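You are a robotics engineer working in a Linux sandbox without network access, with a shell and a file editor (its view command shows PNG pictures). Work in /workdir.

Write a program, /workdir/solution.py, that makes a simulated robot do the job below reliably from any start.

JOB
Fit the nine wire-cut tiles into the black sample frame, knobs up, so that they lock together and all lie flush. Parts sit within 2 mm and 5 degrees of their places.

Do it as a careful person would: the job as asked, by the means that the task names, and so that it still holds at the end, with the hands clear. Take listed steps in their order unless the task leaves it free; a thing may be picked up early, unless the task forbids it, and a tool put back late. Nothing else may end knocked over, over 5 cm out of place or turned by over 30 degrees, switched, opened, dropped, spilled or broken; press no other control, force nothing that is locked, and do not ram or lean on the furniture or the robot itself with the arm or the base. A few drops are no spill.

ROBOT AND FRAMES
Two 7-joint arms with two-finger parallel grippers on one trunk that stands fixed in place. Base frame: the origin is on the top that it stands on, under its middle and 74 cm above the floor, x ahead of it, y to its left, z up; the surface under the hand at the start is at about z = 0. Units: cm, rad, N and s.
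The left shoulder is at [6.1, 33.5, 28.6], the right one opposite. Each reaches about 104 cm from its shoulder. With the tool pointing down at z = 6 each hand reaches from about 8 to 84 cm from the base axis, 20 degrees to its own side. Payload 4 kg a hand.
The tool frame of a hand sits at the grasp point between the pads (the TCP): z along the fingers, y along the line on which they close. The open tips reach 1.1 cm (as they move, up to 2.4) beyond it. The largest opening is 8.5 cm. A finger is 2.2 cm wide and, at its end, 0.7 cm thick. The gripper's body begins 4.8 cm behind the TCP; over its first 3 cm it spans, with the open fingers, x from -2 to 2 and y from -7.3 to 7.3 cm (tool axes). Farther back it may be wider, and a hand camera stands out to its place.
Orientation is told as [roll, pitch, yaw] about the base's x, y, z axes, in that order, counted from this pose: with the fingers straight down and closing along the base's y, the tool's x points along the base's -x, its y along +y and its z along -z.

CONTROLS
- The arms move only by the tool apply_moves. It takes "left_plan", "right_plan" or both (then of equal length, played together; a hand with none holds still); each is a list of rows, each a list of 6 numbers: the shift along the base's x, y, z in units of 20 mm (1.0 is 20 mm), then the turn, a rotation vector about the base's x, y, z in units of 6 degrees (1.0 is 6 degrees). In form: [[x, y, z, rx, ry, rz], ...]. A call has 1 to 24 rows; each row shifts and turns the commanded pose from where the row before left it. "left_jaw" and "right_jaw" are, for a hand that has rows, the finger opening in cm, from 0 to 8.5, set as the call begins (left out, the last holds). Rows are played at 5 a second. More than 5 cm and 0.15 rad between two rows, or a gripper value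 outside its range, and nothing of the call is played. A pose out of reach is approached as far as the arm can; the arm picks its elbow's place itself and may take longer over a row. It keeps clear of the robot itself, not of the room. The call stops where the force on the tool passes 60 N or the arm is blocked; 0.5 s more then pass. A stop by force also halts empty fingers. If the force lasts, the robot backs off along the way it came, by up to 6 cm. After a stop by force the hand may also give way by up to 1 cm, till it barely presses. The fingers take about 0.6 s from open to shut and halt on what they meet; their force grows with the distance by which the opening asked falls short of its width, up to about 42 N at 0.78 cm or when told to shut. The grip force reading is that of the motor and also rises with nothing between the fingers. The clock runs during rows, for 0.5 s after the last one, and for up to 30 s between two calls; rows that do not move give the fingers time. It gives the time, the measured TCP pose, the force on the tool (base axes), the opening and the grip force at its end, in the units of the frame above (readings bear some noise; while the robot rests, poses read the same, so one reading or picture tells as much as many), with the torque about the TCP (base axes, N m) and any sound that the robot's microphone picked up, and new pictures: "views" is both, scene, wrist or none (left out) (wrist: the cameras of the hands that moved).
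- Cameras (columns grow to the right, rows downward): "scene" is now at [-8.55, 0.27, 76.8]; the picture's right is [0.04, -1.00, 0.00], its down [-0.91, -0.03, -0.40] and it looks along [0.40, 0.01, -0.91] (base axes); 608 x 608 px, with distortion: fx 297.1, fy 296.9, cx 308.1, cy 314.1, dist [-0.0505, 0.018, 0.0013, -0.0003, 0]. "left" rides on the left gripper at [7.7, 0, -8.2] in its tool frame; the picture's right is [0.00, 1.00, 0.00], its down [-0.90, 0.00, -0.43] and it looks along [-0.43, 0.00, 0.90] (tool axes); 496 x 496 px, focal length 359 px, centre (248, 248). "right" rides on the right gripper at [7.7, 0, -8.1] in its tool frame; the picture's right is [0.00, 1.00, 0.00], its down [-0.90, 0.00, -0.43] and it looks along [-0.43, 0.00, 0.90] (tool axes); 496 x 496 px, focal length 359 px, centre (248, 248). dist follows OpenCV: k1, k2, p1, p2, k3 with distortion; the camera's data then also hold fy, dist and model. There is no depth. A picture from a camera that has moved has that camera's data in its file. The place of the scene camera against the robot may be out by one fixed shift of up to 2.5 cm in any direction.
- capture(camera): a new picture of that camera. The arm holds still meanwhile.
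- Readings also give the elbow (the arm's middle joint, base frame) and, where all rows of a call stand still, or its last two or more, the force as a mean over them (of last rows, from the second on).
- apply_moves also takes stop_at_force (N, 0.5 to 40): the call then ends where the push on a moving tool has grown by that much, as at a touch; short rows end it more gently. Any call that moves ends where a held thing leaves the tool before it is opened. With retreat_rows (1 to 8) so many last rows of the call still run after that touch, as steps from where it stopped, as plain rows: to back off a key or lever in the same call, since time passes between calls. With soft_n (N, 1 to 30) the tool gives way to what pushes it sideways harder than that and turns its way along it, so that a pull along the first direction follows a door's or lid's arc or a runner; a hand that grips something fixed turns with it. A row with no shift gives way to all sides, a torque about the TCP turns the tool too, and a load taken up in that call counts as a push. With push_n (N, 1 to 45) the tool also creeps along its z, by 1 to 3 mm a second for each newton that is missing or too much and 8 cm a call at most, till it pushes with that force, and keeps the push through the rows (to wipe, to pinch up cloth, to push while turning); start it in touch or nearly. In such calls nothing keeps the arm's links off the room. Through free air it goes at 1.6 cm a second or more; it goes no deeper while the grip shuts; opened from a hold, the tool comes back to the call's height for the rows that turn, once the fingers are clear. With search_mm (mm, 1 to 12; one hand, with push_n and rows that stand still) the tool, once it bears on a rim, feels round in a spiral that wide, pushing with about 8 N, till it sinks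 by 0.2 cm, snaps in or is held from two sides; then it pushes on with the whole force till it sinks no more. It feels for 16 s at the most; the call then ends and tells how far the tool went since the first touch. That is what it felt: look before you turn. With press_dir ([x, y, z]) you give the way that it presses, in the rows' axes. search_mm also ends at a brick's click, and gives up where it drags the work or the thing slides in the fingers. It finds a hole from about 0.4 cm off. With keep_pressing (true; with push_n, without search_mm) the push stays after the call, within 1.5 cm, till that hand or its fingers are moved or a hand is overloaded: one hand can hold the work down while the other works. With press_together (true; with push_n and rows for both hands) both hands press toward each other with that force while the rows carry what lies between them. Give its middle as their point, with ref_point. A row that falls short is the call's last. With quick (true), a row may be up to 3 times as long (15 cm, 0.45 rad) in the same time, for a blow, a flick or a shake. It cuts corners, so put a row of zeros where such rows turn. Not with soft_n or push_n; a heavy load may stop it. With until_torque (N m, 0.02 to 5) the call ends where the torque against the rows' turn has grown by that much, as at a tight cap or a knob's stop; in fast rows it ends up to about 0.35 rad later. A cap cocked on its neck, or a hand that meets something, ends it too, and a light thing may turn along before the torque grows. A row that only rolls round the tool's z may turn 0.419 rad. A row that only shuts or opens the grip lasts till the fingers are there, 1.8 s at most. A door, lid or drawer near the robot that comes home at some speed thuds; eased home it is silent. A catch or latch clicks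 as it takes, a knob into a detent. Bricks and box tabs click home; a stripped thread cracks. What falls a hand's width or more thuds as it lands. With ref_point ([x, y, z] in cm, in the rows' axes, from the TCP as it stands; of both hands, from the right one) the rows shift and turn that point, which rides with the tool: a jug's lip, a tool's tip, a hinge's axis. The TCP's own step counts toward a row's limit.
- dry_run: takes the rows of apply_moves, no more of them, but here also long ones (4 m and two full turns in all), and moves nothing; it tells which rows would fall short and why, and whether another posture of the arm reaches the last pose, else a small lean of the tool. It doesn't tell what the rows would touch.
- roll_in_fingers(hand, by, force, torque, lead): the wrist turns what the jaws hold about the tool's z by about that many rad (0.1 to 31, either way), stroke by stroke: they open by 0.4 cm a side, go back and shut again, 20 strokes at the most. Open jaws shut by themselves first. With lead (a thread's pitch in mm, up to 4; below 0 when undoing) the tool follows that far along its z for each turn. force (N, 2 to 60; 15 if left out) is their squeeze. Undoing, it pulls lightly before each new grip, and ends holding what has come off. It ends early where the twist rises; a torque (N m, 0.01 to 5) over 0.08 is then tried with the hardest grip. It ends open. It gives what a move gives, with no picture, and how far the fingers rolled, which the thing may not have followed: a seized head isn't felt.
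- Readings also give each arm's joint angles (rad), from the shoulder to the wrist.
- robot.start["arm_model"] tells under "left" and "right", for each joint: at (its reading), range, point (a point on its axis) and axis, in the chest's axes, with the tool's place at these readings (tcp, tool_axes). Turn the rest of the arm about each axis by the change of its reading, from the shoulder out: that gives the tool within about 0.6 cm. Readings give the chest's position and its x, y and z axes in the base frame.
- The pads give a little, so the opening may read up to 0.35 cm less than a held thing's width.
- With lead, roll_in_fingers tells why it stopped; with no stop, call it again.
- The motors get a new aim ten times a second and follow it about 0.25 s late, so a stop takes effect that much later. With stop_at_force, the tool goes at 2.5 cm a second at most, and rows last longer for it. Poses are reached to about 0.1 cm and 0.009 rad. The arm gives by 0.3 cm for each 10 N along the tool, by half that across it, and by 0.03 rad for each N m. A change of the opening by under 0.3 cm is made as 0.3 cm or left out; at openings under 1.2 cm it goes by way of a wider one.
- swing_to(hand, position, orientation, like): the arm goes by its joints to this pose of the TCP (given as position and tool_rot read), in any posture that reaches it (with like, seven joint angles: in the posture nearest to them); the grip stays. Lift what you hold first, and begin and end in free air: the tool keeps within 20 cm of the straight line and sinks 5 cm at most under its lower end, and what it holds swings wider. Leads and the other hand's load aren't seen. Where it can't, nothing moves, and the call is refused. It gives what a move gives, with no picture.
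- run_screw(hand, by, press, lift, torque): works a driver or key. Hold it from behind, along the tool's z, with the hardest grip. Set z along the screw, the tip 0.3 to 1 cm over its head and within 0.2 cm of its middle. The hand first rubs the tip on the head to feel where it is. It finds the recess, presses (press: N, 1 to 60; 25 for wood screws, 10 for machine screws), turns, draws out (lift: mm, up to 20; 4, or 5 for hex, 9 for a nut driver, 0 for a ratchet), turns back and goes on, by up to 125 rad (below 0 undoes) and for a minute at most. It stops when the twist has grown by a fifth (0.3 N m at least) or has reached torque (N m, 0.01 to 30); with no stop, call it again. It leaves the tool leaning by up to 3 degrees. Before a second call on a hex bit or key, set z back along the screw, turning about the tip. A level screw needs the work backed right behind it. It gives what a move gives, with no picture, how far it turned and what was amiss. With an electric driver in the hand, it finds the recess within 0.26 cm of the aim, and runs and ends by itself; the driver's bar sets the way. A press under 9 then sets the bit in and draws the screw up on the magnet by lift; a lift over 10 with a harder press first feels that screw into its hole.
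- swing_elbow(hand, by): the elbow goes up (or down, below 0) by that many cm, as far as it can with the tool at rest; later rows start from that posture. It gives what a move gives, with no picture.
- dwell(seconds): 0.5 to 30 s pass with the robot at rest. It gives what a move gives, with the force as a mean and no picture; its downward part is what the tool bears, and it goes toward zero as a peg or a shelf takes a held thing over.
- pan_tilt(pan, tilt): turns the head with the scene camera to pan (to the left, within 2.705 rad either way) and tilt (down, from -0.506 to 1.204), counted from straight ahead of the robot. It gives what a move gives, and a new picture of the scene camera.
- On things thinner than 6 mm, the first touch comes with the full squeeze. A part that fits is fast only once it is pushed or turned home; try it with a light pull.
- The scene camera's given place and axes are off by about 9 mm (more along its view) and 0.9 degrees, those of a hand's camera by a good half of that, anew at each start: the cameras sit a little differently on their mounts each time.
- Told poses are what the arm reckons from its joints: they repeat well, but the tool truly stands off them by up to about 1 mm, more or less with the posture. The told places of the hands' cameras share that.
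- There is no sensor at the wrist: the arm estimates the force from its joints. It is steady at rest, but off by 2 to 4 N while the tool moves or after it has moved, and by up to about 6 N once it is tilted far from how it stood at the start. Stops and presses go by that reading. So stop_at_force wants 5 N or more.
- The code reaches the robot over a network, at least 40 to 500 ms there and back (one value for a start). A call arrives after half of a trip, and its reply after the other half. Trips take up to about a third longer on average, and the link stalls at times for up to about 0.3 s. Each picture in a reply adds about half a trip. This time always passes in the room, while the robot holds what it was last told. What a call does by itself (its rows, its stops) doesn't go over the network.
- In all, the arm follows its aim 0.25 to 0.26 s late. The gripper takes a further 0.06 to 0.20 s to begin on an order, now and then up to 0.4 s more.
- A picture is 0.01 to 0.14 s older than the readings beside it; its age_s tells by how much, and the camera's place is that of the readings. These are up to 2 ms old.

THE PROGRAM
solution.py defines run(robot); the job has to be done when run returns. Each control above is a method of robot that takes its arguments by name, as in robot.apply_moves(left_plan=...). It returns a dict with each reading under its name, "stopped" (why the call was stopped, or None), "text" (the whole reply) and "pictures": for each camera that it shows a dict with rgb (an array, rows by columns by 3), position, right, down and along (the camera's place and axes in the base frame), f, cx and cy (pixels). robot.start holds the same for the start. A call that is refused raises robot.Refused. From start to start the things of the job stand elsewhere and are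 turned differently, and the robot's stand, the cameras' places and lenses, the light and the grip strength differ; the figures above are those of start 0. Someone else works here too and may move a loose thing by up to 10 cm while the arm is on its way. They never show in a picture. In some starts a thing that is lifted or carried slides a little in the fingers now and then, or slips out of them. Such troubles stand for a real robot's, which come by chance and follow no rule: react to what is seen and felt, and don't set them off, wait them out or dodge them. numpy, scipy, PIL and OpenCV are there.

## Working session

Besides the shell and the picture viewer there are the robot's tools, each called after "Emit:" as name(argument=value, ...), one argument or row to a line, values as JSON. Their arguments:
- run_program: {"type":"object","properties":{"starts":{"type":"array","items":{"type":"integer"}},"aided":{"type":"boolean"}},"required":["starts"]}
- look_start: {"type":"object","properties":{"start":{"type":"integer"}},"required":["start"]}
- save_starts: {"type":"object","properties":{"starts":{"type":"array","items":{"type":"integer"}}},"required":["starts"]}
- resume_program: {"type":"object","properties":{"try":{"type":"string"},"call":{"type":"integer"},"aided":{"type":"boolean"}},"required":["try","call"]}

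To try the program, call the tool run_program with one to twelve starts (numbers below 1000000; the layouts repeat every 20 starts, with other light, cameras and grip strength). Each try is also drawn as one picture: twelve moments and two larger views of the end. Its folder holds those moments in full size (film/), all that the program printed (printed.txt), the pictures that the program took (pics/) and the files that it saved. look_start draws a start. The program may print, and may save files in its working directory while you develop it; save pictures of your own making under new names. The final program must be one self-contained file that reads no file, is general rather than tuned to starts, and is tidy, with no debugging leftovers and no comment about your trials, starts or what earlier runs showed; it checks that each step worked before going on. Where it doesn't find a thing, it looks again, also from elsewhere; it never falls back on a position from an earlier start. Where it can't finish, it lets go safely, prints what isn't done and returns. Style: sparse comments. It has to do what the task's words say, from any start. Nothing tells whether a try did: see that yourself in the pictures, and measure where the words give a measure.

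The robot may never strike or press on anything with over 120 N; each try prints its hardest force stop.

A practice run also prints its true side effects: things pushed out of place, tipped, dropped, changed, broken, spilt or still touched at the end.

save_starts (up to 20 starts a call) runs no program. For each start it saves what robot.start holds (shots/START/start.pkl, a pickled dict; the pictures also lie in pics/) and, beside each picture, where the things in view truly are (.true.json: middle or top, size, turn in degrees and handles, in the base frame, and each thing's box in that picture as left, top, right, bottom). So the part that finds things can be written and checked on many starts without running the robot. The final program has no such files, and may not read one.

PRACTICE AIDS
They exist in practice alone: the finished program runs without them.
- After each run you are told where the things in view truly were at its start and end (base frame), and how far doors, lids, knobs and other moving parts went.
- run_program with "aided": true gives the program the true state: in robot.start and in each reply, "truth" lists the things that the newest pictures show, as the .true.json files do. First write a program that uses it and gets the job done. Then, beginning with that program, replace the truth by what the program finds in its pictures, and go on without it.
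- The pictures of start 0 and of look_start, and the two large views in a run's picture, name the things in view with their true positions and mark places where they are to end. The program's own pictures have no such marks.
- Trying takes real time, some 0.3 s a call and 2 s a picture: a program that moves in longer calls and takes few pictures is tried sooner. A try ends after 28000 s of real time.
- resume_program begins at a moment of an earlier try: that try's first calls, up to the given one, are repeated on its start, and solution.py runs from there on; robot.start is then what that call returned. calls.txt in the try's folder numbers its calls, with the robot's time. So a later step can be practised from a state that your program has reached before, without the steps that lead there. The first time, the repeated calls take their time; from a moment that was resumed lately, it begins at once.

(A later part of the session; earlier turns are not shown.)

View /workdir/view/sheet0.png

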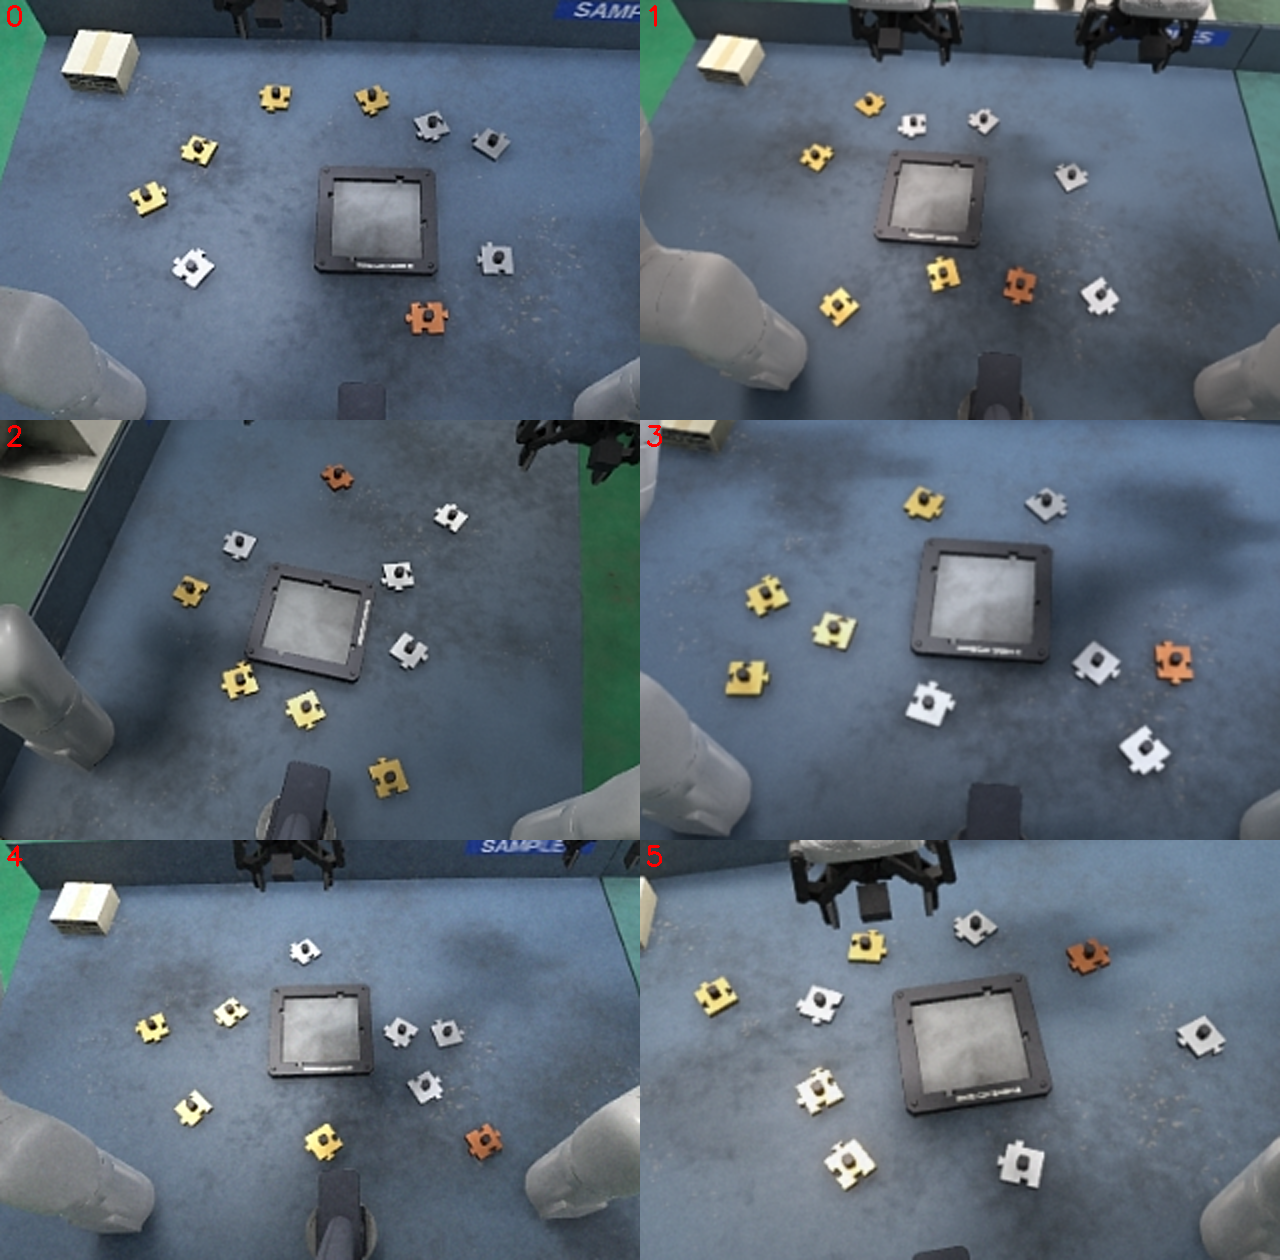

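View /workdir/view/sheet6.png

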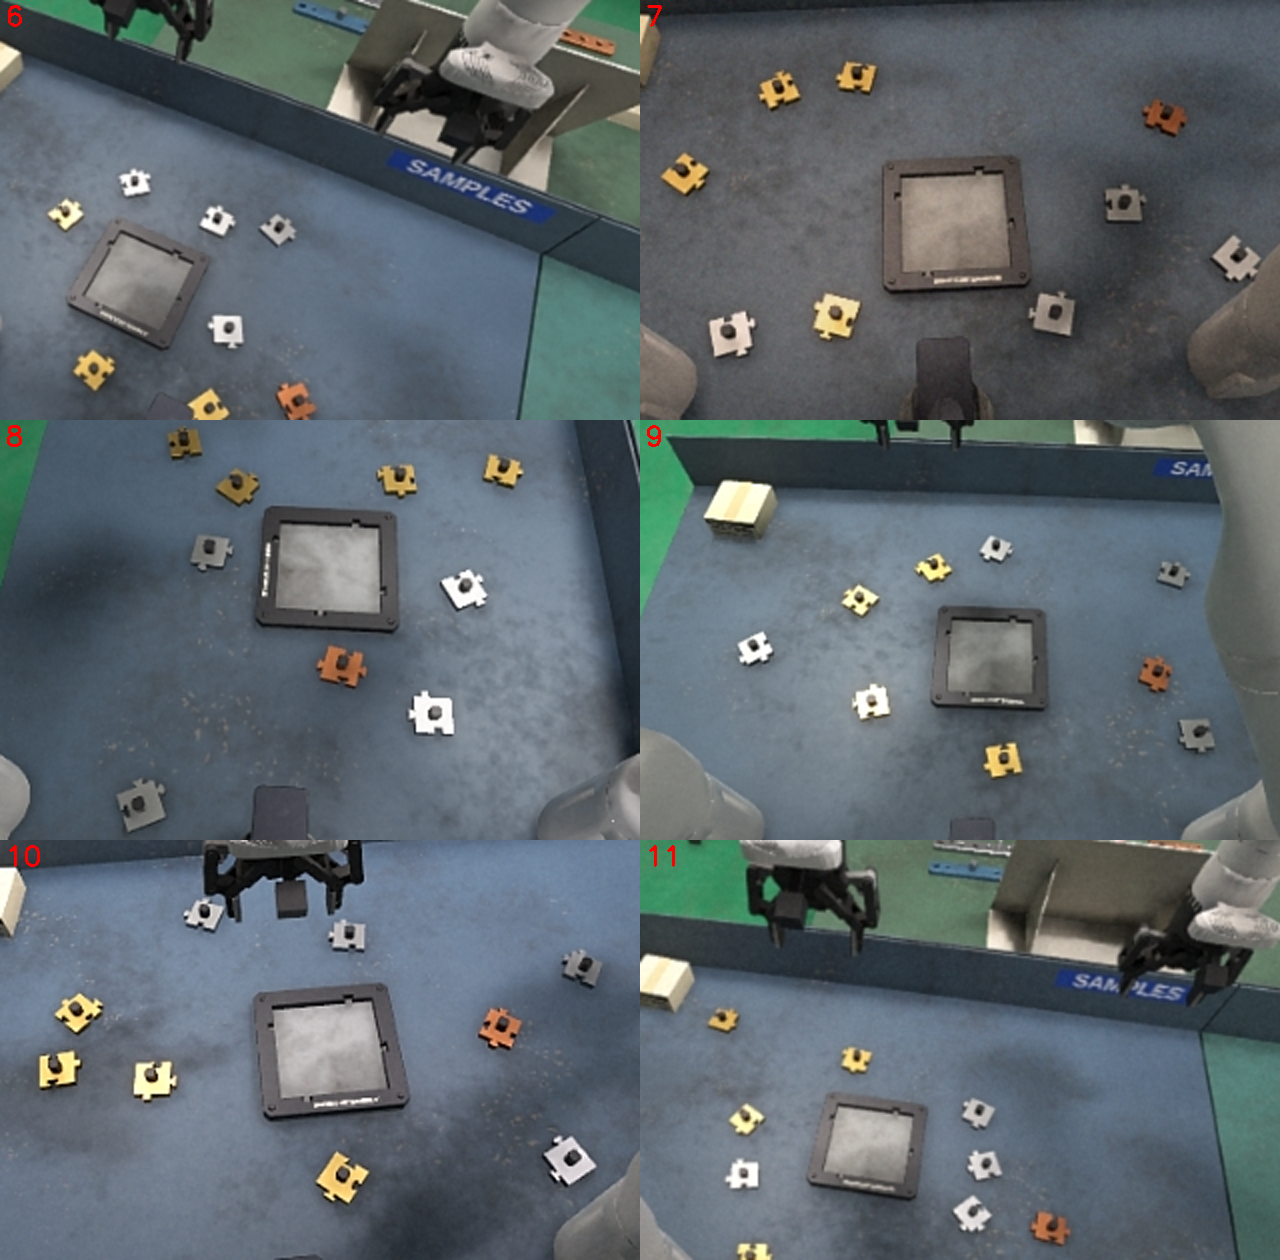

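View /workdir/view/sheet12.png

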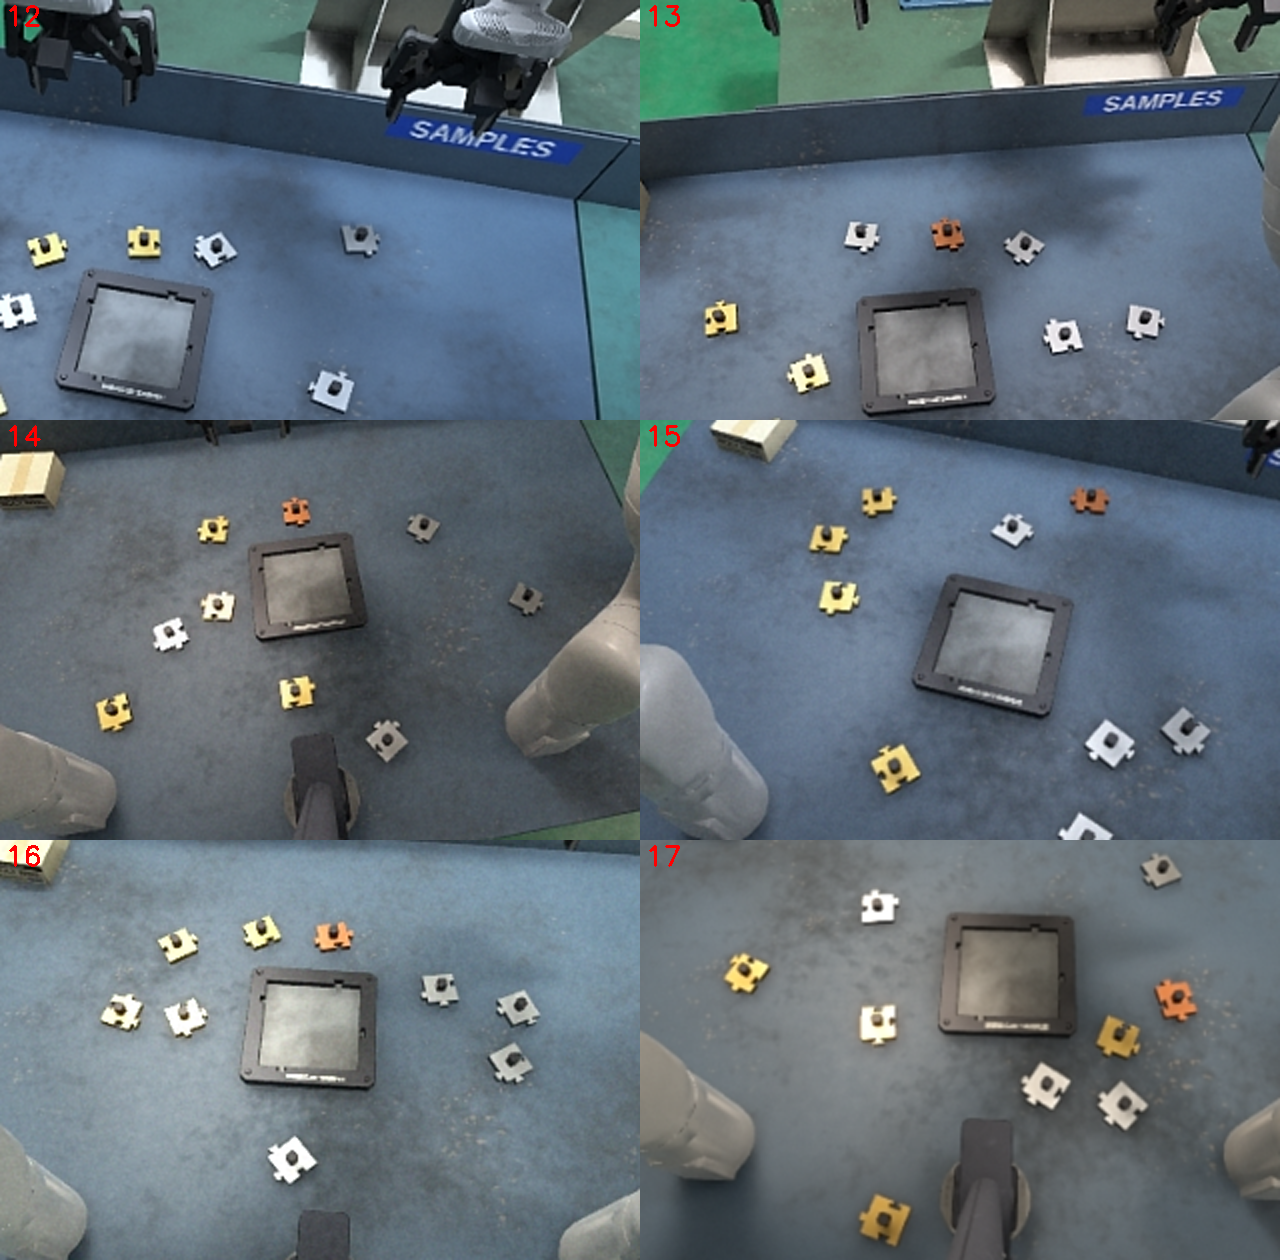

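```bash
cd /workdir && cat > dev/base.py <<'E'
import math, pickle, time
import numpy as np
from scipy.spatial.transform import Rotation as Rot
R0=np.diag([-1.,1,-1])
def rot_of(rpy): return Rot.from_euler('xyz',rpy).as_matrix()@R0
class H:
    def __init__(s,robot):
        s.r=robot; s.last=robot.start; s.log=[]
        s.cmd={h:(np.array(robot.start[h+'_position']),rot_of(robot.start[h+'_tool_rot'])) for h in('left','right')}
    def rows(s,h,p,rpy,step=3.0,turn=0.14,measured=False):
        p0,Ra=s.cmd[h]
        if measured: p0,Ra=np.array(s.last[h+'_position']),rot_of(s.last[h+'_tool_rot'])
        d=np.array(p,float)-p0; w=Rot.from_matrix(rot_of(rpy)@Ra.T).as_rotvec()
        n=max(1,math.ceil(np.linalg.norm(d)/step),math.ceil(np.linalg.norm(w)/turn))
        return [list(d/n/2)+list(w/n/math.radians(6))]*n
    def go(s,h,p,rpy=(0,0,0),jaw=None,views=None,hold=0,measured=False,step=3.0,**kw):
        rows=s.rows(h,p,rpy,measured=measured,step=step)+[[0]*6]*hold
        while rows:
            a={h+'_plan':rows[:24]}; rows=rows[24:]
            if jaw is not None: a[h+'_jaw']=jaw
            if views and not rows: a['views']=views
            s.last=s.r.apply_moves(**a,**kw)
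            if s.last['stopped']: print('STOP',s.last['stopped']); break
        s.cmd[h]=(np.array(p,float),rot_of(rpy))
        print(h,'want',np.round(p,2),np.round(rpy,3),'got',s.last[h+'_position'],s.last[h+'_tool_rot'],'F',s.last[h+'_ft_force'],'w',s.last[h+'_grip_width'],'t',s.last['time_s'])
        return s.last
    def snap(s,h,tag=None):
        r=s.r.capture(camera=h); s.last=r if h+'_position' in r else s.last
        s.log.append((tag,h,r)); return r
    def save(s,name='log.pkl'): pickle.dump(s.log,open(name,'wb'))
E
cat > dev/p1.py <<'E'
def run(robot):
    h=H(robot)
    tiles=[t for t in robot.start['truth'] if 'tile' in t['name']] if isinstance(robot.start['truth'],list) else None
    print(robot.start['truth'])
    r=robot.dry_run(left_plan=[[-20,0,-10,0,0,0]]); print(r)
    for hand in ('left','right'):
        for i,t in enumerate(tiles):
            x,y,_=t['centre']
            if (y>0)!=(hand=='left'): continue
            h.go(hand,[x,y,12],hold=2)
            h.go(hand,[x,y,6],hold=2)
            r=h.snap(hand,f'tile{i}')
            if i==1: print(r['text'], r.keys())
            h.go(hand,[x,y,12])
        h.go(hand,[36,-4,14],hold=2); h.snap(hand,'frame')
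        h.go(hand,[36,-4,8],hold=2); h.snap(hand,'frame')
        h.go(hand,[36,-4,14],(0,0,1.57 if hand=='left' else -1.57),hold=2); h.snap(hand,'frame')
        h.go(hand,[36,-4,14],(0,0,3.1 if hand=='left' else -3.1),hold=2); h.snap(hand,'frame')
        h.go(hand,[36,-4,14],(0,0,1.57 if hand=='left' else -1.57))
        h.go(hand,[40,35 if hand=='left' else -35,25])
    h.save()
E
cat dev/base.py dev/p1.py > solution.py
```

```text
(no output)
```

Emit:
run_program(
  starts=[0],
  aided=true,
)

```text
start 0: the program ran to its end; ended at 95 s after 57 calls; force stops 0; side effects: none; picture: runs/003_start0/film.png
truly, at the start (base frame, cm): steel tile middle [51.8, -10.7, 1.4], turned -156.0 degrees; brass tile middle [37.4, 32.7, 1.4], turned 33.0 degrees; steel tile middle [28.7, -19.3, 1.4], turned -179.0 degrees; brass tile middle [46.4, 26.6, 1.4], turned -19.0 degrees; copper tile middle [19.1, -9.2, 1.4], turned -87.0 degrees; brass tile middle [57.0, 15.2, 1.4], turned -95.0 degrees; steel tile middle [49.6, -20.3, 1.4], turned -128.0 degrees; brass tile middle [57.2, -1.6, 1.4], turned -155.0 degrees; steel tile middle [26.1, 24.6, 1.4], turned -125.0 degrees
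truly, at the end (base frame, cm): steel tile middle [51.8, -10.7, 1.4], turned -156.0 degrees; brass tile middle [37.4, 32.7, 1.4], turned 33.0 degrees; steel tile middle [28.7, -19.3, 1.4], turned -179.0 degrees; brass tile middle [46.4, 26.6, 1.4], turned -19.0 degrees; copper tile middle [19.1, -9.2, 1.4], turned -87.0 degrees; brass tile middle [57.0, 15.2, 1.4], turned -95.0 degrees; steel tile middle [49.6, -20.3, 1.4], turned -128.0 degrees; brass tile middle [57.2, -1.6, 1.4], turned -155.0 degrees; steel tile middle [26.1, 24.6, 1.4], turned -125.0 degrees; wire carton middle [63.0, 45.0, 2.3], turned -96.0 degrees
2. ] [0 0 0] got [51.8, -10.7, 11.92] [-0.002, -0.002, -0.002] F [0.6, 1.3, -0.2] w 8.51 t 49.3
right want [ 51.8 -10.7   6. ] [0 0 0] got [51.8, -10.72, 5.96] [-0.002, -0.002, -0.002] F [0.7, 1.7, -0.6] w 8.51 t 50.9
right want [ 51.8 -10.7  12. ] [0 0 0] got [51.8, -10.72, 12.05] [0.0, -0.002, -0.002] F [-1.0, 1.1, -1.0] w 8.51 t 52.5
right want [ 28.7 -19.3  12. ] [0 0 0] got [28.62, -19.35, 11.96] [-0.002, -0.002, -0.002] F [1.6, 0.4, 0.5] w 8.51 t 55.4
right want [ 28.7 -19.3   6. ] [0 0 0] got [28.65, -19.36, 5.95] [-0.002, -0.002, -0.002] F [0.5, 1.3, -0.4] w 8.51 t 57.0
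right want [ 28.7 -19.3  12. ] [0 0 0] got [28.59, -19.38, 12.02] [-0.002, -0.005, -0.002] F [0.4, 0.5, -1.8] w 8.51 t 58.5
right want [19.1 -9.2 12. ] [0 0 0] got [19.08, -9.23, 11.96] [-0.002, -0.003, -0.002] F [-0.5, 2.9, -0.7] w 8.51 t 60.7
right want [19.1 -9.2  6. ] [0 0 0] got [19.03, -9.21, 5.99] [-0.002, -0.003, -0.002] F [0.0, 2.4, 0.2] w 8.51 t 62.2
right want [19.1 -9.2 12. ] [0 0 0] got [19.02, -9.23, 11.93] [0.002, -0.005, -0.004] F [1.0, 1.6, -0.8] w 8.51 t 63.8
right want [ 49.6 -20.3  12. ] [0 0 0] got [49.54, -20.37, 12.01] [-0.002, 0.0, -0.002] F [0.3, -0.1, 1.5] w 8.51 t 67.1
right want [ 49.6 -20.3   6. ] [0 0 0] got [49.52, -20.36, 5.97] [-0.002, -0.002, -0.002] F [-1.1, 2.1, 0.1] w 8.51 t 68.7
right want [ 49.6 -20.3  12. ] [0 0 0] got [49.53, -20.36, 11.99] [-0.002, -0.002, -0.002] F [1.8, 0.3, 0.1] w 8.51 t 70.4
right want [57.2 -1.6 12. ] [0 0 0] got [57.17, -1.62, 11.94] [-0.002, -0.002, -0.002] F [0.2, -0.1, -0.3] w 8.51 t 73.0
right want [57.2 -1.6  6. ] [0 0 0] got [57.15, -1.68, 6.02] [-0.002, -0.002, -0.002] F [2.1, 1.8, -0.5] w 8.51 t 74.5
right want [57.2 -1.6 12. ] [0 0 0] got [57.13, -1.65, 12.04] [0.0, -0.003, -0.002] F [0.5, 1.6, -0.8] w 8.51 t 76.1
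right want [36 -4 14] [0 0 0] got [35.96, -4.12, 14.01] [-0.001, -0.003, -0.002] F [-0.2, 0.9, 0.3] w 8.51 t 78.8
right want [36 -4  8] [0 0 0] got [35.92, -4.07, 7.94] [-0.001, -0.002, -0.002] F [2.5, 0.1, 0.1] w 8.51 t 80.8
right want [36 -4 14] [ 0.    0.   -1.57] got [35.97, -4.11, 14.01] [0.002, -0.003, -1.571] F [0.5, 2.0, 0.1] w 8.51 t 84.8
right want [36 -4 14] [ 0.   0.  -3.1] got [35.96, -4.12, 13.98] [-0.004, 0.0, -3.102] F [0.0, 1.6, -1.7] w 8.51 t 88.5
right want [36 -4 14] [ 0.    0.   -1.57] got [35.93, -4.03, 14.0] [0.003, 0.002, -1.571] F [0.1, 0.5, -1.2] w 8.51 t 91.9
right want [ 40 -35  25] [0 0 0] got [39.86, -35.09, 25.05] [0.005, -0.002, 0.005] F [1.1, 0.8, -0.5] w 8.51 t 95.0
```

```bash
cd /workdir && ls runs/003_start0 runs/003_start0/pics && head -c 5000 runs/003_start0/printed.txt
```

```text
runs/003_start0:
calls.txt
film
film.png
log.pkl
pics
printed.txt
solution.py

runs/003_start0/pics:
000_left.json
000_left.png
000_right.json
000_right.png
000_scene.json
000_scene.png
004_left.json
004_left.png
009_left.json
009_left.png
015_left.json
015_left.png
020_left.json
020_left.png
023_left.json
023_left.png
026_left.json
026_left.png
029_left.json
029_left.png
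031_left.json
031_left.png
038_right.json
038_right.png
043_right.json
043_right.png
048_right.json
048_right.png
053_right.json
053_right.png
058_right.json
058_right.png
062_right.json
062_right.png
064_right.json
064_right.png
067_right.json
067_right.png
069_right.json
069_right.png
[{'name': 'steel tile', 'centre': [51.8, -10.7, 1.4], 'size': [5.1, 5.2, 2.7], 'yaw': -156.0, 'tilt': 0, 'foot_top_z': [0.0, 2.7]}, {'name': 'brass tile', 'centre': [37.4, 32.7, 1.4], 'size': [4.4, 5.1, 2.7], 'yaw': 33.0, 'tilt': 0, 'foot_top_z': [0.0, 2.7]}, {'name': 'steel tile', 'centre': [28.7, -19.3, 1.4], 'size': [5.1, 5.1, 2.7], 'yaw': -179.0, 'tilt': 0, 'foot_top_z': [0.0, 2.7]}, {'name': 'brass tile', 'centre': [46.4, 26.6, 1.4], 'size': [4.4, 5.1, 2.7], 'yaw': -19.0, 'tilt': 0, 'foot_top_z': [0.0, 2.7]}, {'name': 'copper tile', 'centre': [19.1, -9.2, 1.4], 'size': [5.9, 4.4, 2.7], 'yaw': -87.0, 'tilt': 0, 'foot_top_z': [0.0, 2.7]}, {'name': 'brass tile', 'centre': [57.0, 15.2, 1.4], 'size': [5.1, 5.1, 2.7], 'yaw': -95.0, 'tilt': 0, 'foot_top_z': [0.0, 2.7]}, {'name': 'steel tile', 'centre': [49.6, -20.3, 1.4], 'size': [5.1, 5.2, 2.7], 'yaw': -128.0, 'tilt': 0, 'foot_top_z': [0.0, 2.7]}, {'name': 'brass tile', 'centre': [57.2, -1.6, 1.4], 'size': [5.1, 5.1, 2.7], 'yaw': -155.0, 'tilt': 0, 'foot_top_z': [0.0, 2.7]}, {'name': 'steel tile', 'centre': [26.1, 24.6, 1.4], 'size': [5.2, 5.1, 2.7], 'yaw': -125.0, 'tilt': 0, 'foot_top_z': [0.0, 2.7]}]
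{'stopped': None, 'text': 'every row is in reach', 'every row is in reach': '', 'truth': [{'name': 'steel tile', 'centre': [51.8, -10.7, 1.4], 'size': [5.1, 5.2, 2.7], 'yaw': -156.0, 'tilt': 0, 'foot_top_z': [0.0, 2.7]}, {'name': 'brass tile', 'centre': [37.4, 32.7, 1.4], 'size': [4.4, 5.1, 2.7], 'yaw': 33.0, 'tilt': 0, 'foot_top_z': [0.0, 2.7]}, {'name': 'steel tile', 'centre': [28.7, -19.3, 1.4], 'size': [5.1, 5.1, 2.7], 'yaw': -179.0, 'tilt': 0, 'foot_top_z': [0.0, 2.7]}, {'name': 'brass tile', 'centre': [46.4, 26.6, 1.4], 'size': [4.4, 5.1, 2.7], 'yaw': -19.0, 'tilt': 0, 'foot_top_z': [0.0, 2.7]}, {'name': 'copper tile', 'centre': [19.1, -9.2, 1.4], 'size': [5.9, 4.4, 2.7], 'yaw': -87.0, 'tilt': 0, 'foot_top_z': [0.0, 2.7]}, {'name': 'brass tile', 'centre': [57.0, 15.2, 1.4], 'size': [5.1, 5.1, 2.7], 'yaw': -95.0, 'tilt': 0, 'foot_top_z': [0.0, 2.7]}, {'name': 'steel tile', 'centre': [49.6, -20.3, 1.4], 'size': [5.1, 5.2, 2.7], 'yaw': -128.0, 'tilt': 0, 'foot_top_z': [0.0, 2.7]}, {'name': 'brass tile', 'centre': [57.2, -1.6, 1.4], 'size': [5.1, 5.1, 2.7], 'yaw': -155.0, 'tilt': 0, 'foot_top_z': [0.0, 2.7]}, {'name': 'steel tile', 'centre': [26.1, 24.6, 1.4], 'size': [5.2, 5.1, 2.7], 'yaw': -125.0, 'tilt': 0, 'foot_top_z': [0.0, 2.7]}], 'pictures': {}}
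left want [37.4 32.7 12. ] [0 0 0] got [37.36, 32.69, 11.99] [0.0, 0.0, 0.0] F [2.4, -1.1, 2.2] w 8.51 t 3.3
left want [37.4 32.7  6. ] [0 0 0] got [37.43, 32.7, 6.02] [0.0, 0.0, 0.0] F [1.1, 1.1, 1.6] w 8.51 t 4.9
taken dict_keys(['stopped', 'text', 'taken', 'truth', 'pictures'])
left want [37.4 32.7 12. ] [0 0 0] got [37.44, 32.71, 12.07] [0.002, -0.002, 0.0] F [2.8, -0.7, -0.2] w 8.51 t 6.5
left want [46.4 26.6 12. ] [0 0 0] got [46.41, 26.56, 11.98] [0.0, 0.0, 0.0] F [-0.4, -0.4, 0.7] w 8.51 t 8.4
left want [46.4 26.6  6. ] [0 0 0] got [46.45, 26.54, 6.03] [0.0, 0.0, 0.0] F [1.5, -0.4, 0.8] w 8.51 t 10.0
left want [46.4 26.6 12. ] [0 0 0] got [46.42, 26.6, 12.04] [0.0, -0.002, 0.0] F [1.8, -0.9, -1.0] w 8.51 t 11.6
left want [57.  15.2 12. ] [0 0 0] got [57.02, 15.21, 12.0] [0.0, 0.0, 0.0] F [0.2, -1.0, 0.8] w 8.51 t 13.9
left want [57.  15.2  6. ] [0 0 0] got [57.03, 15.18, 6.01] [0.0, 0.0, 0.0] F [0.1, 0.8, -0.1] w 8.51 t 15.5
left want [57.  15.2 12. ] [0 0 0] got [56.99, 15.24, 12.07] [0.0, -0.002, 0.0] F [1.4, 0.9, -0.6] w 8.51 t 17.0
left want [26.1 24.6 12. ] [0 0 0] got [26.08, 24.53, 11.99] [0.0, 0.0, 0.0] F [2.1, -1.1, 1.7] w 8.51 t 20.4
left want [26.1 24.6  6. ] [0 0 0] got [26.13, 24.53, 6.03] [0.0, 0.0, 0.0] F [2.0, -2.1, -0.9] w 8.51 t 24.8
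left want [26.1 24.6 12. ] [0 0 0] got [26.08, 24.55, 12.08] [0.0, -0.002, 0.0] F [1.5, 2.0, -0.8] w 8.51 t 26.3
left want [36 -4 14] [0 0 0] got [35.99, -4.03, 13.97] [0.0, 0.0, 0.0] F [0.4, 1.6, -0.9] w 8.51 t 29.7
left want [36 -4  8] [0 0 0] got [36.01, -4.04, 7.98] [0.0, 0.0, 0.0] F [2.4, 0.0, 1.4] w 8.51 t 31.6
left want [36 -4 14] [0.   0.   1.57] got [36.03, -4.06, 14.0] [0.0, -0.003, 1.57] F [0.7, 0.0, 0.8] w 8.51 t 35.6
left want [36 -4 14] [0.  0.  3.1] got [35.98, -4.07, 14.06] [0.004, 0.002, 3.1] F [1.2, -0.4, 0.4] w 8.51 t 39.4
left want [36 -4 14] [0.   0.   1.57] got [36.01, -4.09, 13.97] [-0.002, -0.002, 1.569] F [0.5, 0.0, 0.4] w 8.51 t 42.7
left want [40 35 25] [0 0 0] got [40.04, 35.06, 25.07] [-0.005, -0.002, 0.0] F [1.0, -1.3, 0.9] w 8.51 t 46.4
right want [ 51.8 -10.7  12. ] [0 0 0] got [51.8, -10.7, 11.92] [-0.002, -0.002, -0.002] F [0.6, 1.3, -0.2] w 8.51 t 49.3
right want [ 51.8 -10.7   6. ] [0 0 0] got [51.8, -10.72, 5.96] [-0.002, -0.002, -0.002] F [0.7, 1.7, -0.6] w 8.51 t 50.9
right want [ 51.8 -10.7  12. ] [0 0 0] got [51.8, -10.72, 12.05] [0.0, -0.002, -0.002] F [-1.0, 1.1, -1.0] w 8.51 t 52.5
right want [ 28.7 -19.3  12. ] [0 0 0] got [28.62, -19.35, 11.96] [-0.002, -0.002, -0.002] F [1.6, 0.4, 0.5] w 8.51 t 55.4
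right wa
```

```bash
cd /workdir && cat > dev/mont.py <<'E'
import sys, cv2, numpy as np
def mont(ims,cols,out):
    h=max(i.shape[0] for i in ims); w=max(i.shape[1] for i in ims)
    ims=[cv2.copyMakeBorder(i,0,h-i.shape[0],0,w-i.shape[1],cv2.BORDER_CONSTANT) for i in ims]
    while len(ims)%cols: ims.append(ims[0]*0)
    cv2.imwrite(out,np.vstack([np.hstack(ims[i:i+cols]) for i in range(0,len(ims),cols)]))
if __name__=='__main__':
    out,cols,sc=sys.argv[1],int(sys.argv[2]),float(sys.argv[3])
    ims=[]
    for f in sys.argv[4:]:
        i=cv2.imread(f); i=cv2.resize(i,None,fx=sc,fy=sc,interpolation=cv2.INTER_CUBIC if sc>1 else cv2.INTER_AREA)
        cv2.putText(i,f.split('/')[-1][:-4],(4,14),0,0.5,(0,0,255),1); ims.append(i)
    mont(ims,cols,out)
E
P=runs/003_start0/pics; python3 dev/mont.py view/a.png 3 1 $P/004_left.png $P/020_left.png $P/048_right.png $P/023_left.png $P/026_left.png $P/067_right.png; cat runs/003_start0/calls.txt | head -8
```

```text
1 0.2 s dry_run
2 3.3 s apply_moves
3 4.9 s apply_moves
4 5.2 s capture
5 6.5 s apply_moves
6 8.4 s apply_moves
7 10.0 s apply_moves
8 10.2 s capture
```

View /workdir/view/a.png

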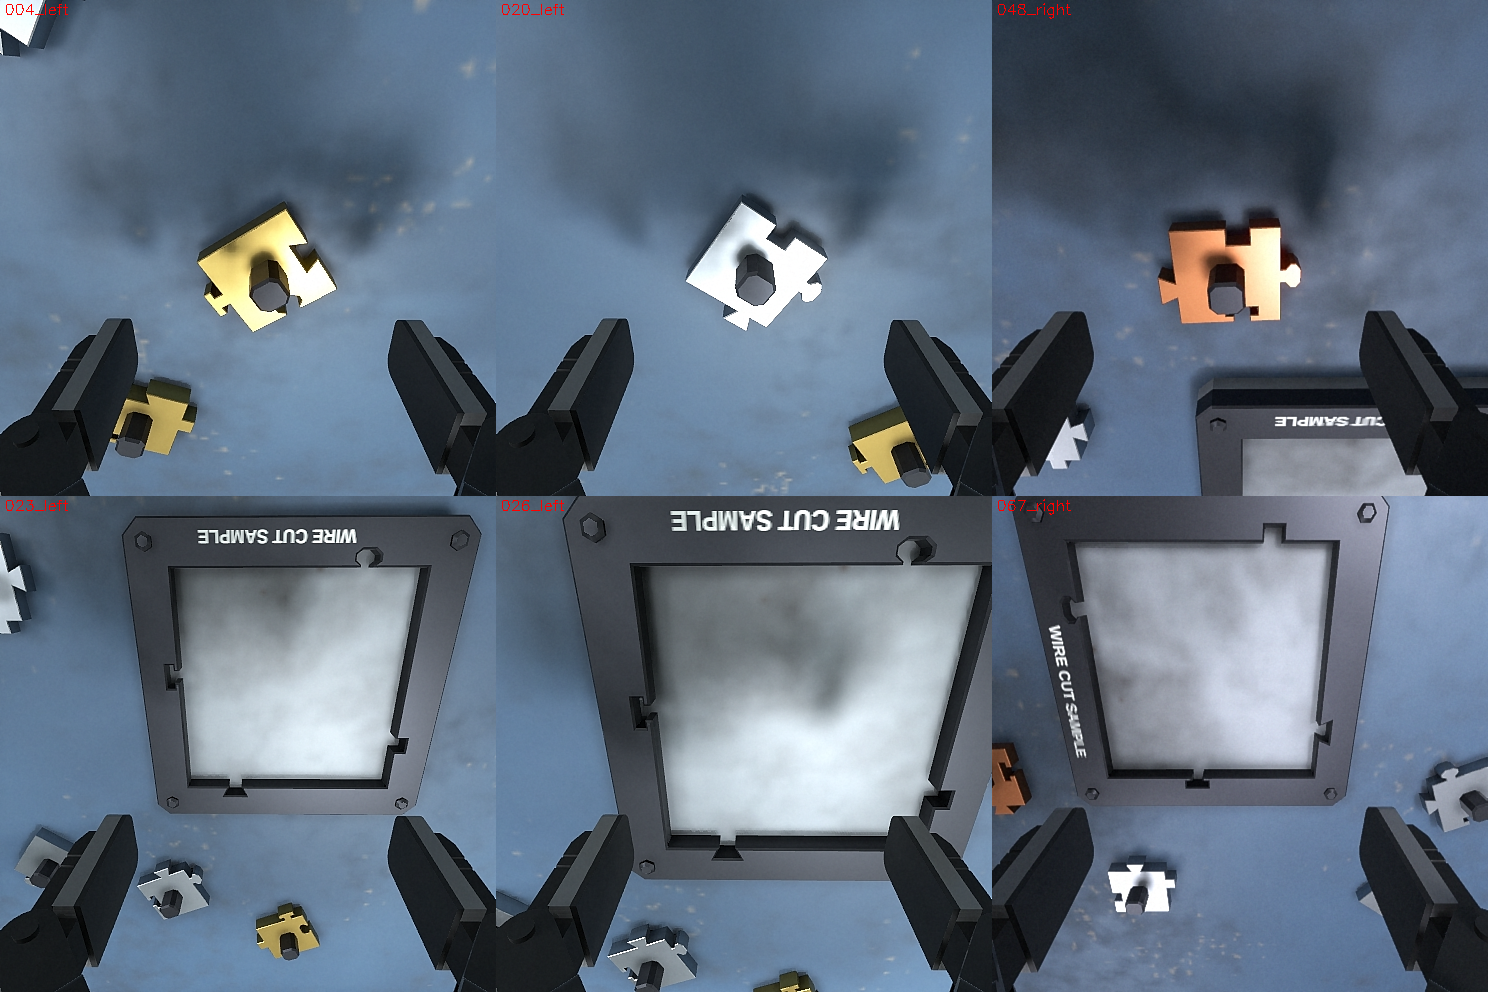

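```bash
cd /workdir && sed -i "s/^        print(h,'want'/        if getattr(s,'verbose',0): print(h,'want'/" dev/base.py && cat > dev/p2.py <<'E'
def run(robot):
    h=H(robot)
    tiles=[t for t in robot.start['truth'] if 'tile' in t['name']]
    def shot(hand,x,y,z,yaw,back,tag):
        r=h.go(hand,[x+back*math.cos(yaw),y+back*math.sin(yaw),z],(0,0,yaw),hold=2,views='wrist')
        r.pop('truth',None); h.log.append((tag,hand,r))
    for hand,sg in (('left',1),('right',-1)):
        seq=[0,1.5708,3.1416,4.7124]
        for i,t in enumerate(tiles):
            x,y,_=t['centre']
            if (y>0)!=(hand=='left'): continue
            h.go(hand,h.cmd[hand][0]*[1,1,0]+[0,0,10],(0,0,sg*seq[0]))
            h.go(hand,[x,y,10],(0,0,sg*seq[0]))
            for a in seq: shot(hand,x,y,5.0,sg*a,5.3,f'tile{i}')
            seq=seq[::-1]
        h.go(hand,h.cmd[hand][0]*[1,1,0]+[0,0,14],(0,0,sg*seq[0]))
        for a in seq:
            shot(hand,35.5,-3.8,15,sg*a,1.5,'frame')
            shot(hand,35.5,-3.8,9,sg*a,0,'frame')
            if hand=='left':
                c,s=math.cos(a),math.sin(a)
                for l in(-3.5,3.5): shot(hand,35.5-6.5*c-l*s,-3.8-6.5*s+l*c,5.5,a,5.3,'frame')
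                shot(hand,35.5,-3.8,5.5,a,2,'frame')
        if seq[-1]!=0:
            for a in seq[::-1]: h.go(hand,[35,-4,15],(0,0,sg*a))
        h.go(hand,[40,35*sg,25])
    h.save()
E
cat dev/base.py dev/p2.py > solution.py
```

```text
(no output)
```

Emit:
run_program(
  starts=[0],
  aided=true,
)

```text
start 0: the program ran to its end; ended at 244 s after 90 calls; force stops 0; side effects: none; picture: runs/004_start0/film.png
truly, at the start (base frame, cm): steel tile middle [51.8, -10.7, 1.4], turned -156.0 degrees; brass tile middle [37.4, 32.7, 1.4], turned 33.0 degrees; steel tile middle [28.7, -19.3, 1.4], turned -179.0 degrees; brass tile middle [46.4, 26.6, 1.4], turned -19.0 degrees; copper tile middle [19.1, -9.2, 1.4], turned -87.0 degrees; brass tile middle [57.0, 15.2, 1.4], turned -95.0 degrees; steel tile middle [49.6, -20.3, 1.4], turned -128.0 degrees; brass tile middle [57.2, -1.6, 1.4], turned -155.0 degrees; steel tile middle [26.1, 24.6, 1.4], turned -125.0 degrees
truly, at the end (base frame, cm): steel tile middle [51.8, -10.7, 1.4], turned -156.0 degrees; brass tile middle [37.4, 32.7, 1.4], turned 33.0 degrees; steel tile middle [28.7, -19.3, 1.4], turned -179.0 degrees; brass tile middle [46.4, 26.6, 1.4], turned -19.0 degrees; copper tile middle [19.1, -9.2, 1.4], turned -87.0 degrees; brass tile middle [57.0, 15.2, 1.4], turned -95.0 degrees; steel tile middle [49.6, -20.3, 1.4], turned -128.0 degrees; brass tile middle [57.9, -9.1, 1.4], turned -163.0 degrees; steel tile middle [26.1, 24.6, 1.4], turned -125.0 degrees; wire carton middle [63.0, 45.0, 2.3], turned -96.0 degrees
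```

```bash
ls /workdir/runs
```

```text
002_start1
003_start0
004_start0
```

```bash
cd /workdir && cat > dev/rect.py <<'E'
import pickle, numpy as np, cv2, sys, math
sys.path.insert(0,'dev')
from mont import mont
def proj(p,X):
    d=X-p['position']; z=d@p['along']
    return np.stack([p['cx']+p['f']*(d@p['right'])/z,p['cy']+p['f']*(d@p['down'])/z],-1)
def rect(p,x,y,yaw,z,half,res):
    n=int(2*half*res); u=(np.arange(n)+.5)/res-half
    U,V=np.meshgrid(u,-u); c,s=math.cos(yaw),math.sin(yaw)
    X=np.stack([x+c*U-s*V,y+s*U+c*V,U*0+z],-1)
    q=proj(p,X).astype(np.float32)-.5
    return cv2.remap(p['rgb'],q[...,0],q[...,1],cv2.INTER_CUBIC)
T=[(51.8,-10.7,-156),(37.4,32.7,33),(28.7,-19.3,-179),(46.4,26.6,-19),(19.1,-9.2,-87),(57,15.2,-95),(49.6,-20.3,-128),(57.9,-9.1,-163),(26.1,24.6,-125)]
if __name__=='__main__':
    log=pickle.load(open('runs/004_start0/log.pkl','rb'))
    ims=[]
    for i in range(9):
        L=[r['pictures'][h] for t,h,r in log if t==f'tile{i}']
        if i==7: L=[pickle.load(open('runs/003_start0/log.pkl','rb'))[8][2]['pictures']['right']]; T[7]=(57.2,-1.6,-155)
        im=rect(L[0],*T[i][:2],math.radians(T[i][2]),0.8,3.8,60)[...,::-1].copy()
        cv2.putText(im,str(i),(5,25),0,.9,(0,0,255),2); ims.append(im)
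    mont(ims,3,'view/a.png')
E
python3 dev/rect.py
```

```text
(no output)
```

View /workdir/view/a.png

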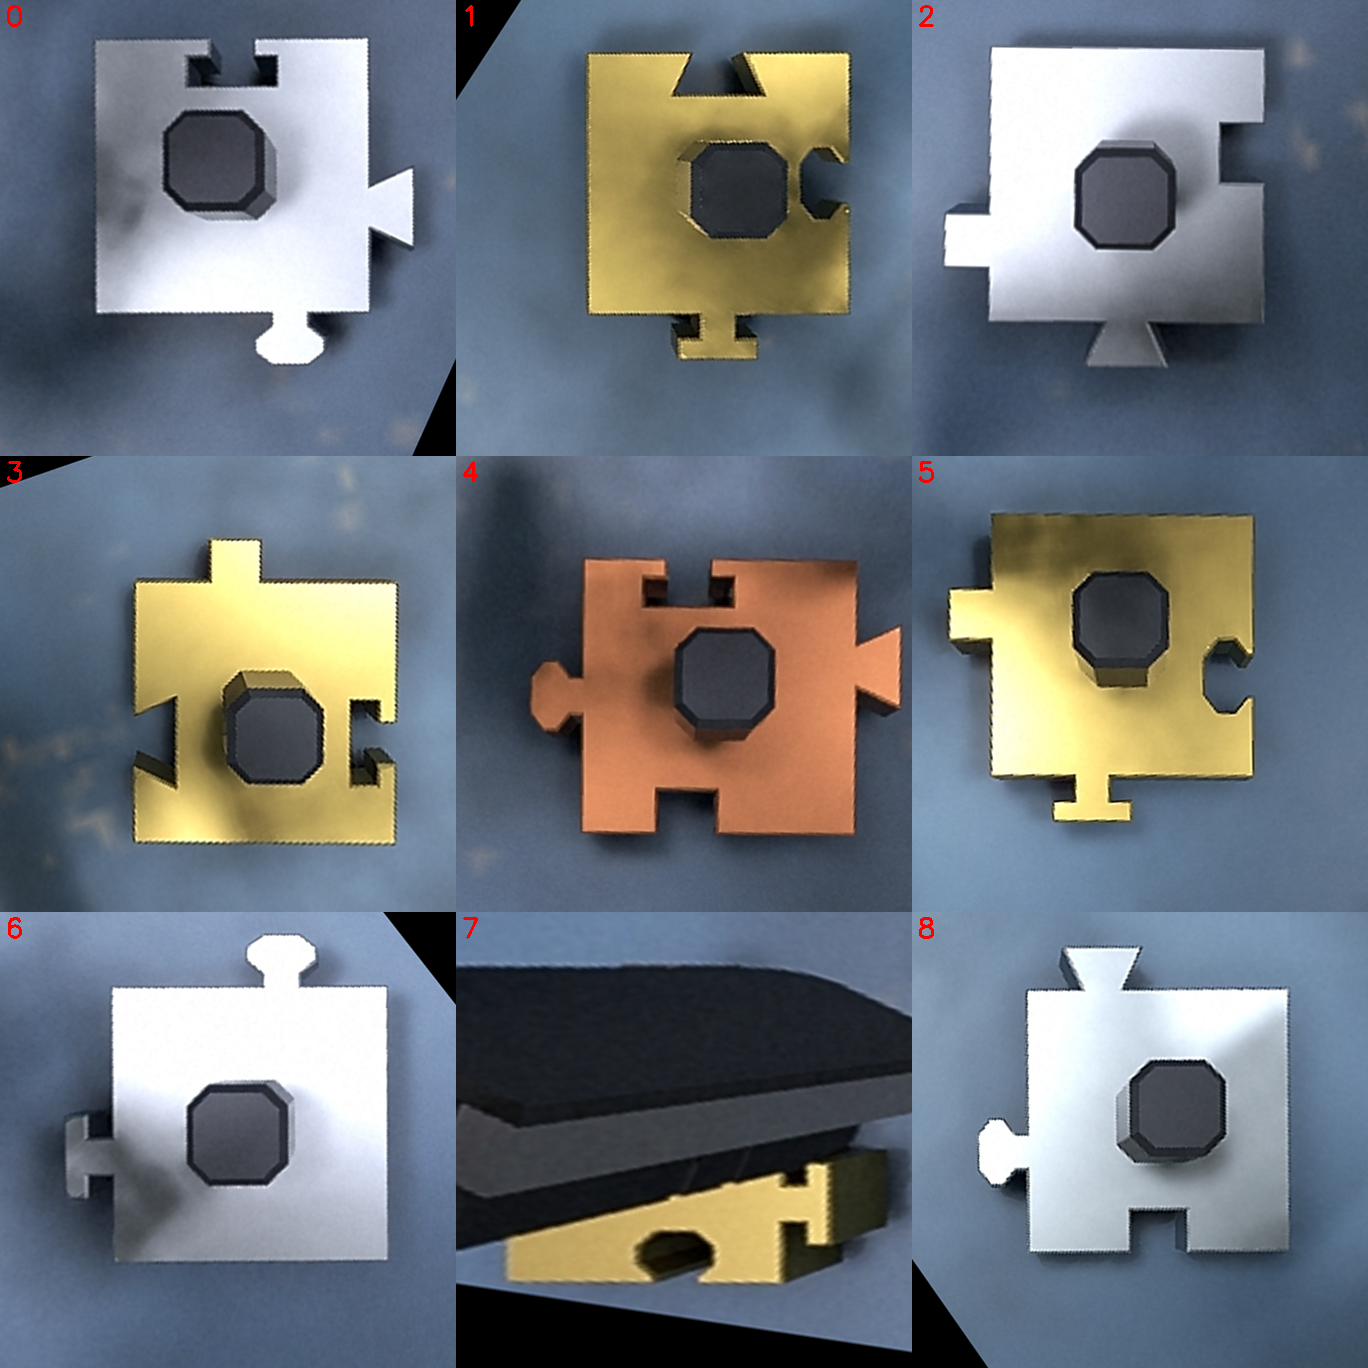

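```bash
cd /workdir && cat > dev/t1.py <<'E'
import sys; sys.path.insert(0,'dev')
from rect import *
log=pickle.load(open('runs/004_start0/log.pkl','rb'))
l3=pickle.load(open('runs/003_start0/log.pkl','rb'))
p=[r['pictures'][h] for t,h,r in l3 if t=='tile7'][0]
ims=[rect(p,57.2,-1.6,math.radians(-155),0.8,4.1,60)[...,::-1].copy()]
F=[r['pictures'][h] for t,h,r in log if t=='frame']
print(len(F),[t for t,h,r in log][::4])
for k in (2,3,4,8,13): ims.append(F[k]['rgb'][...,::-1].copy())
mont(ims,3,'view/a.png')
E
python3 dev/t1.py
```

```text
28 ['tile1', 'tile3', 'tile5', 'tile8', 'frame', 'frame', 'frame', 'frame', 'frame', 'tile0', 'tile2', 'tile4', 'tile6', 'tile7', 'frame', 'frame']
```

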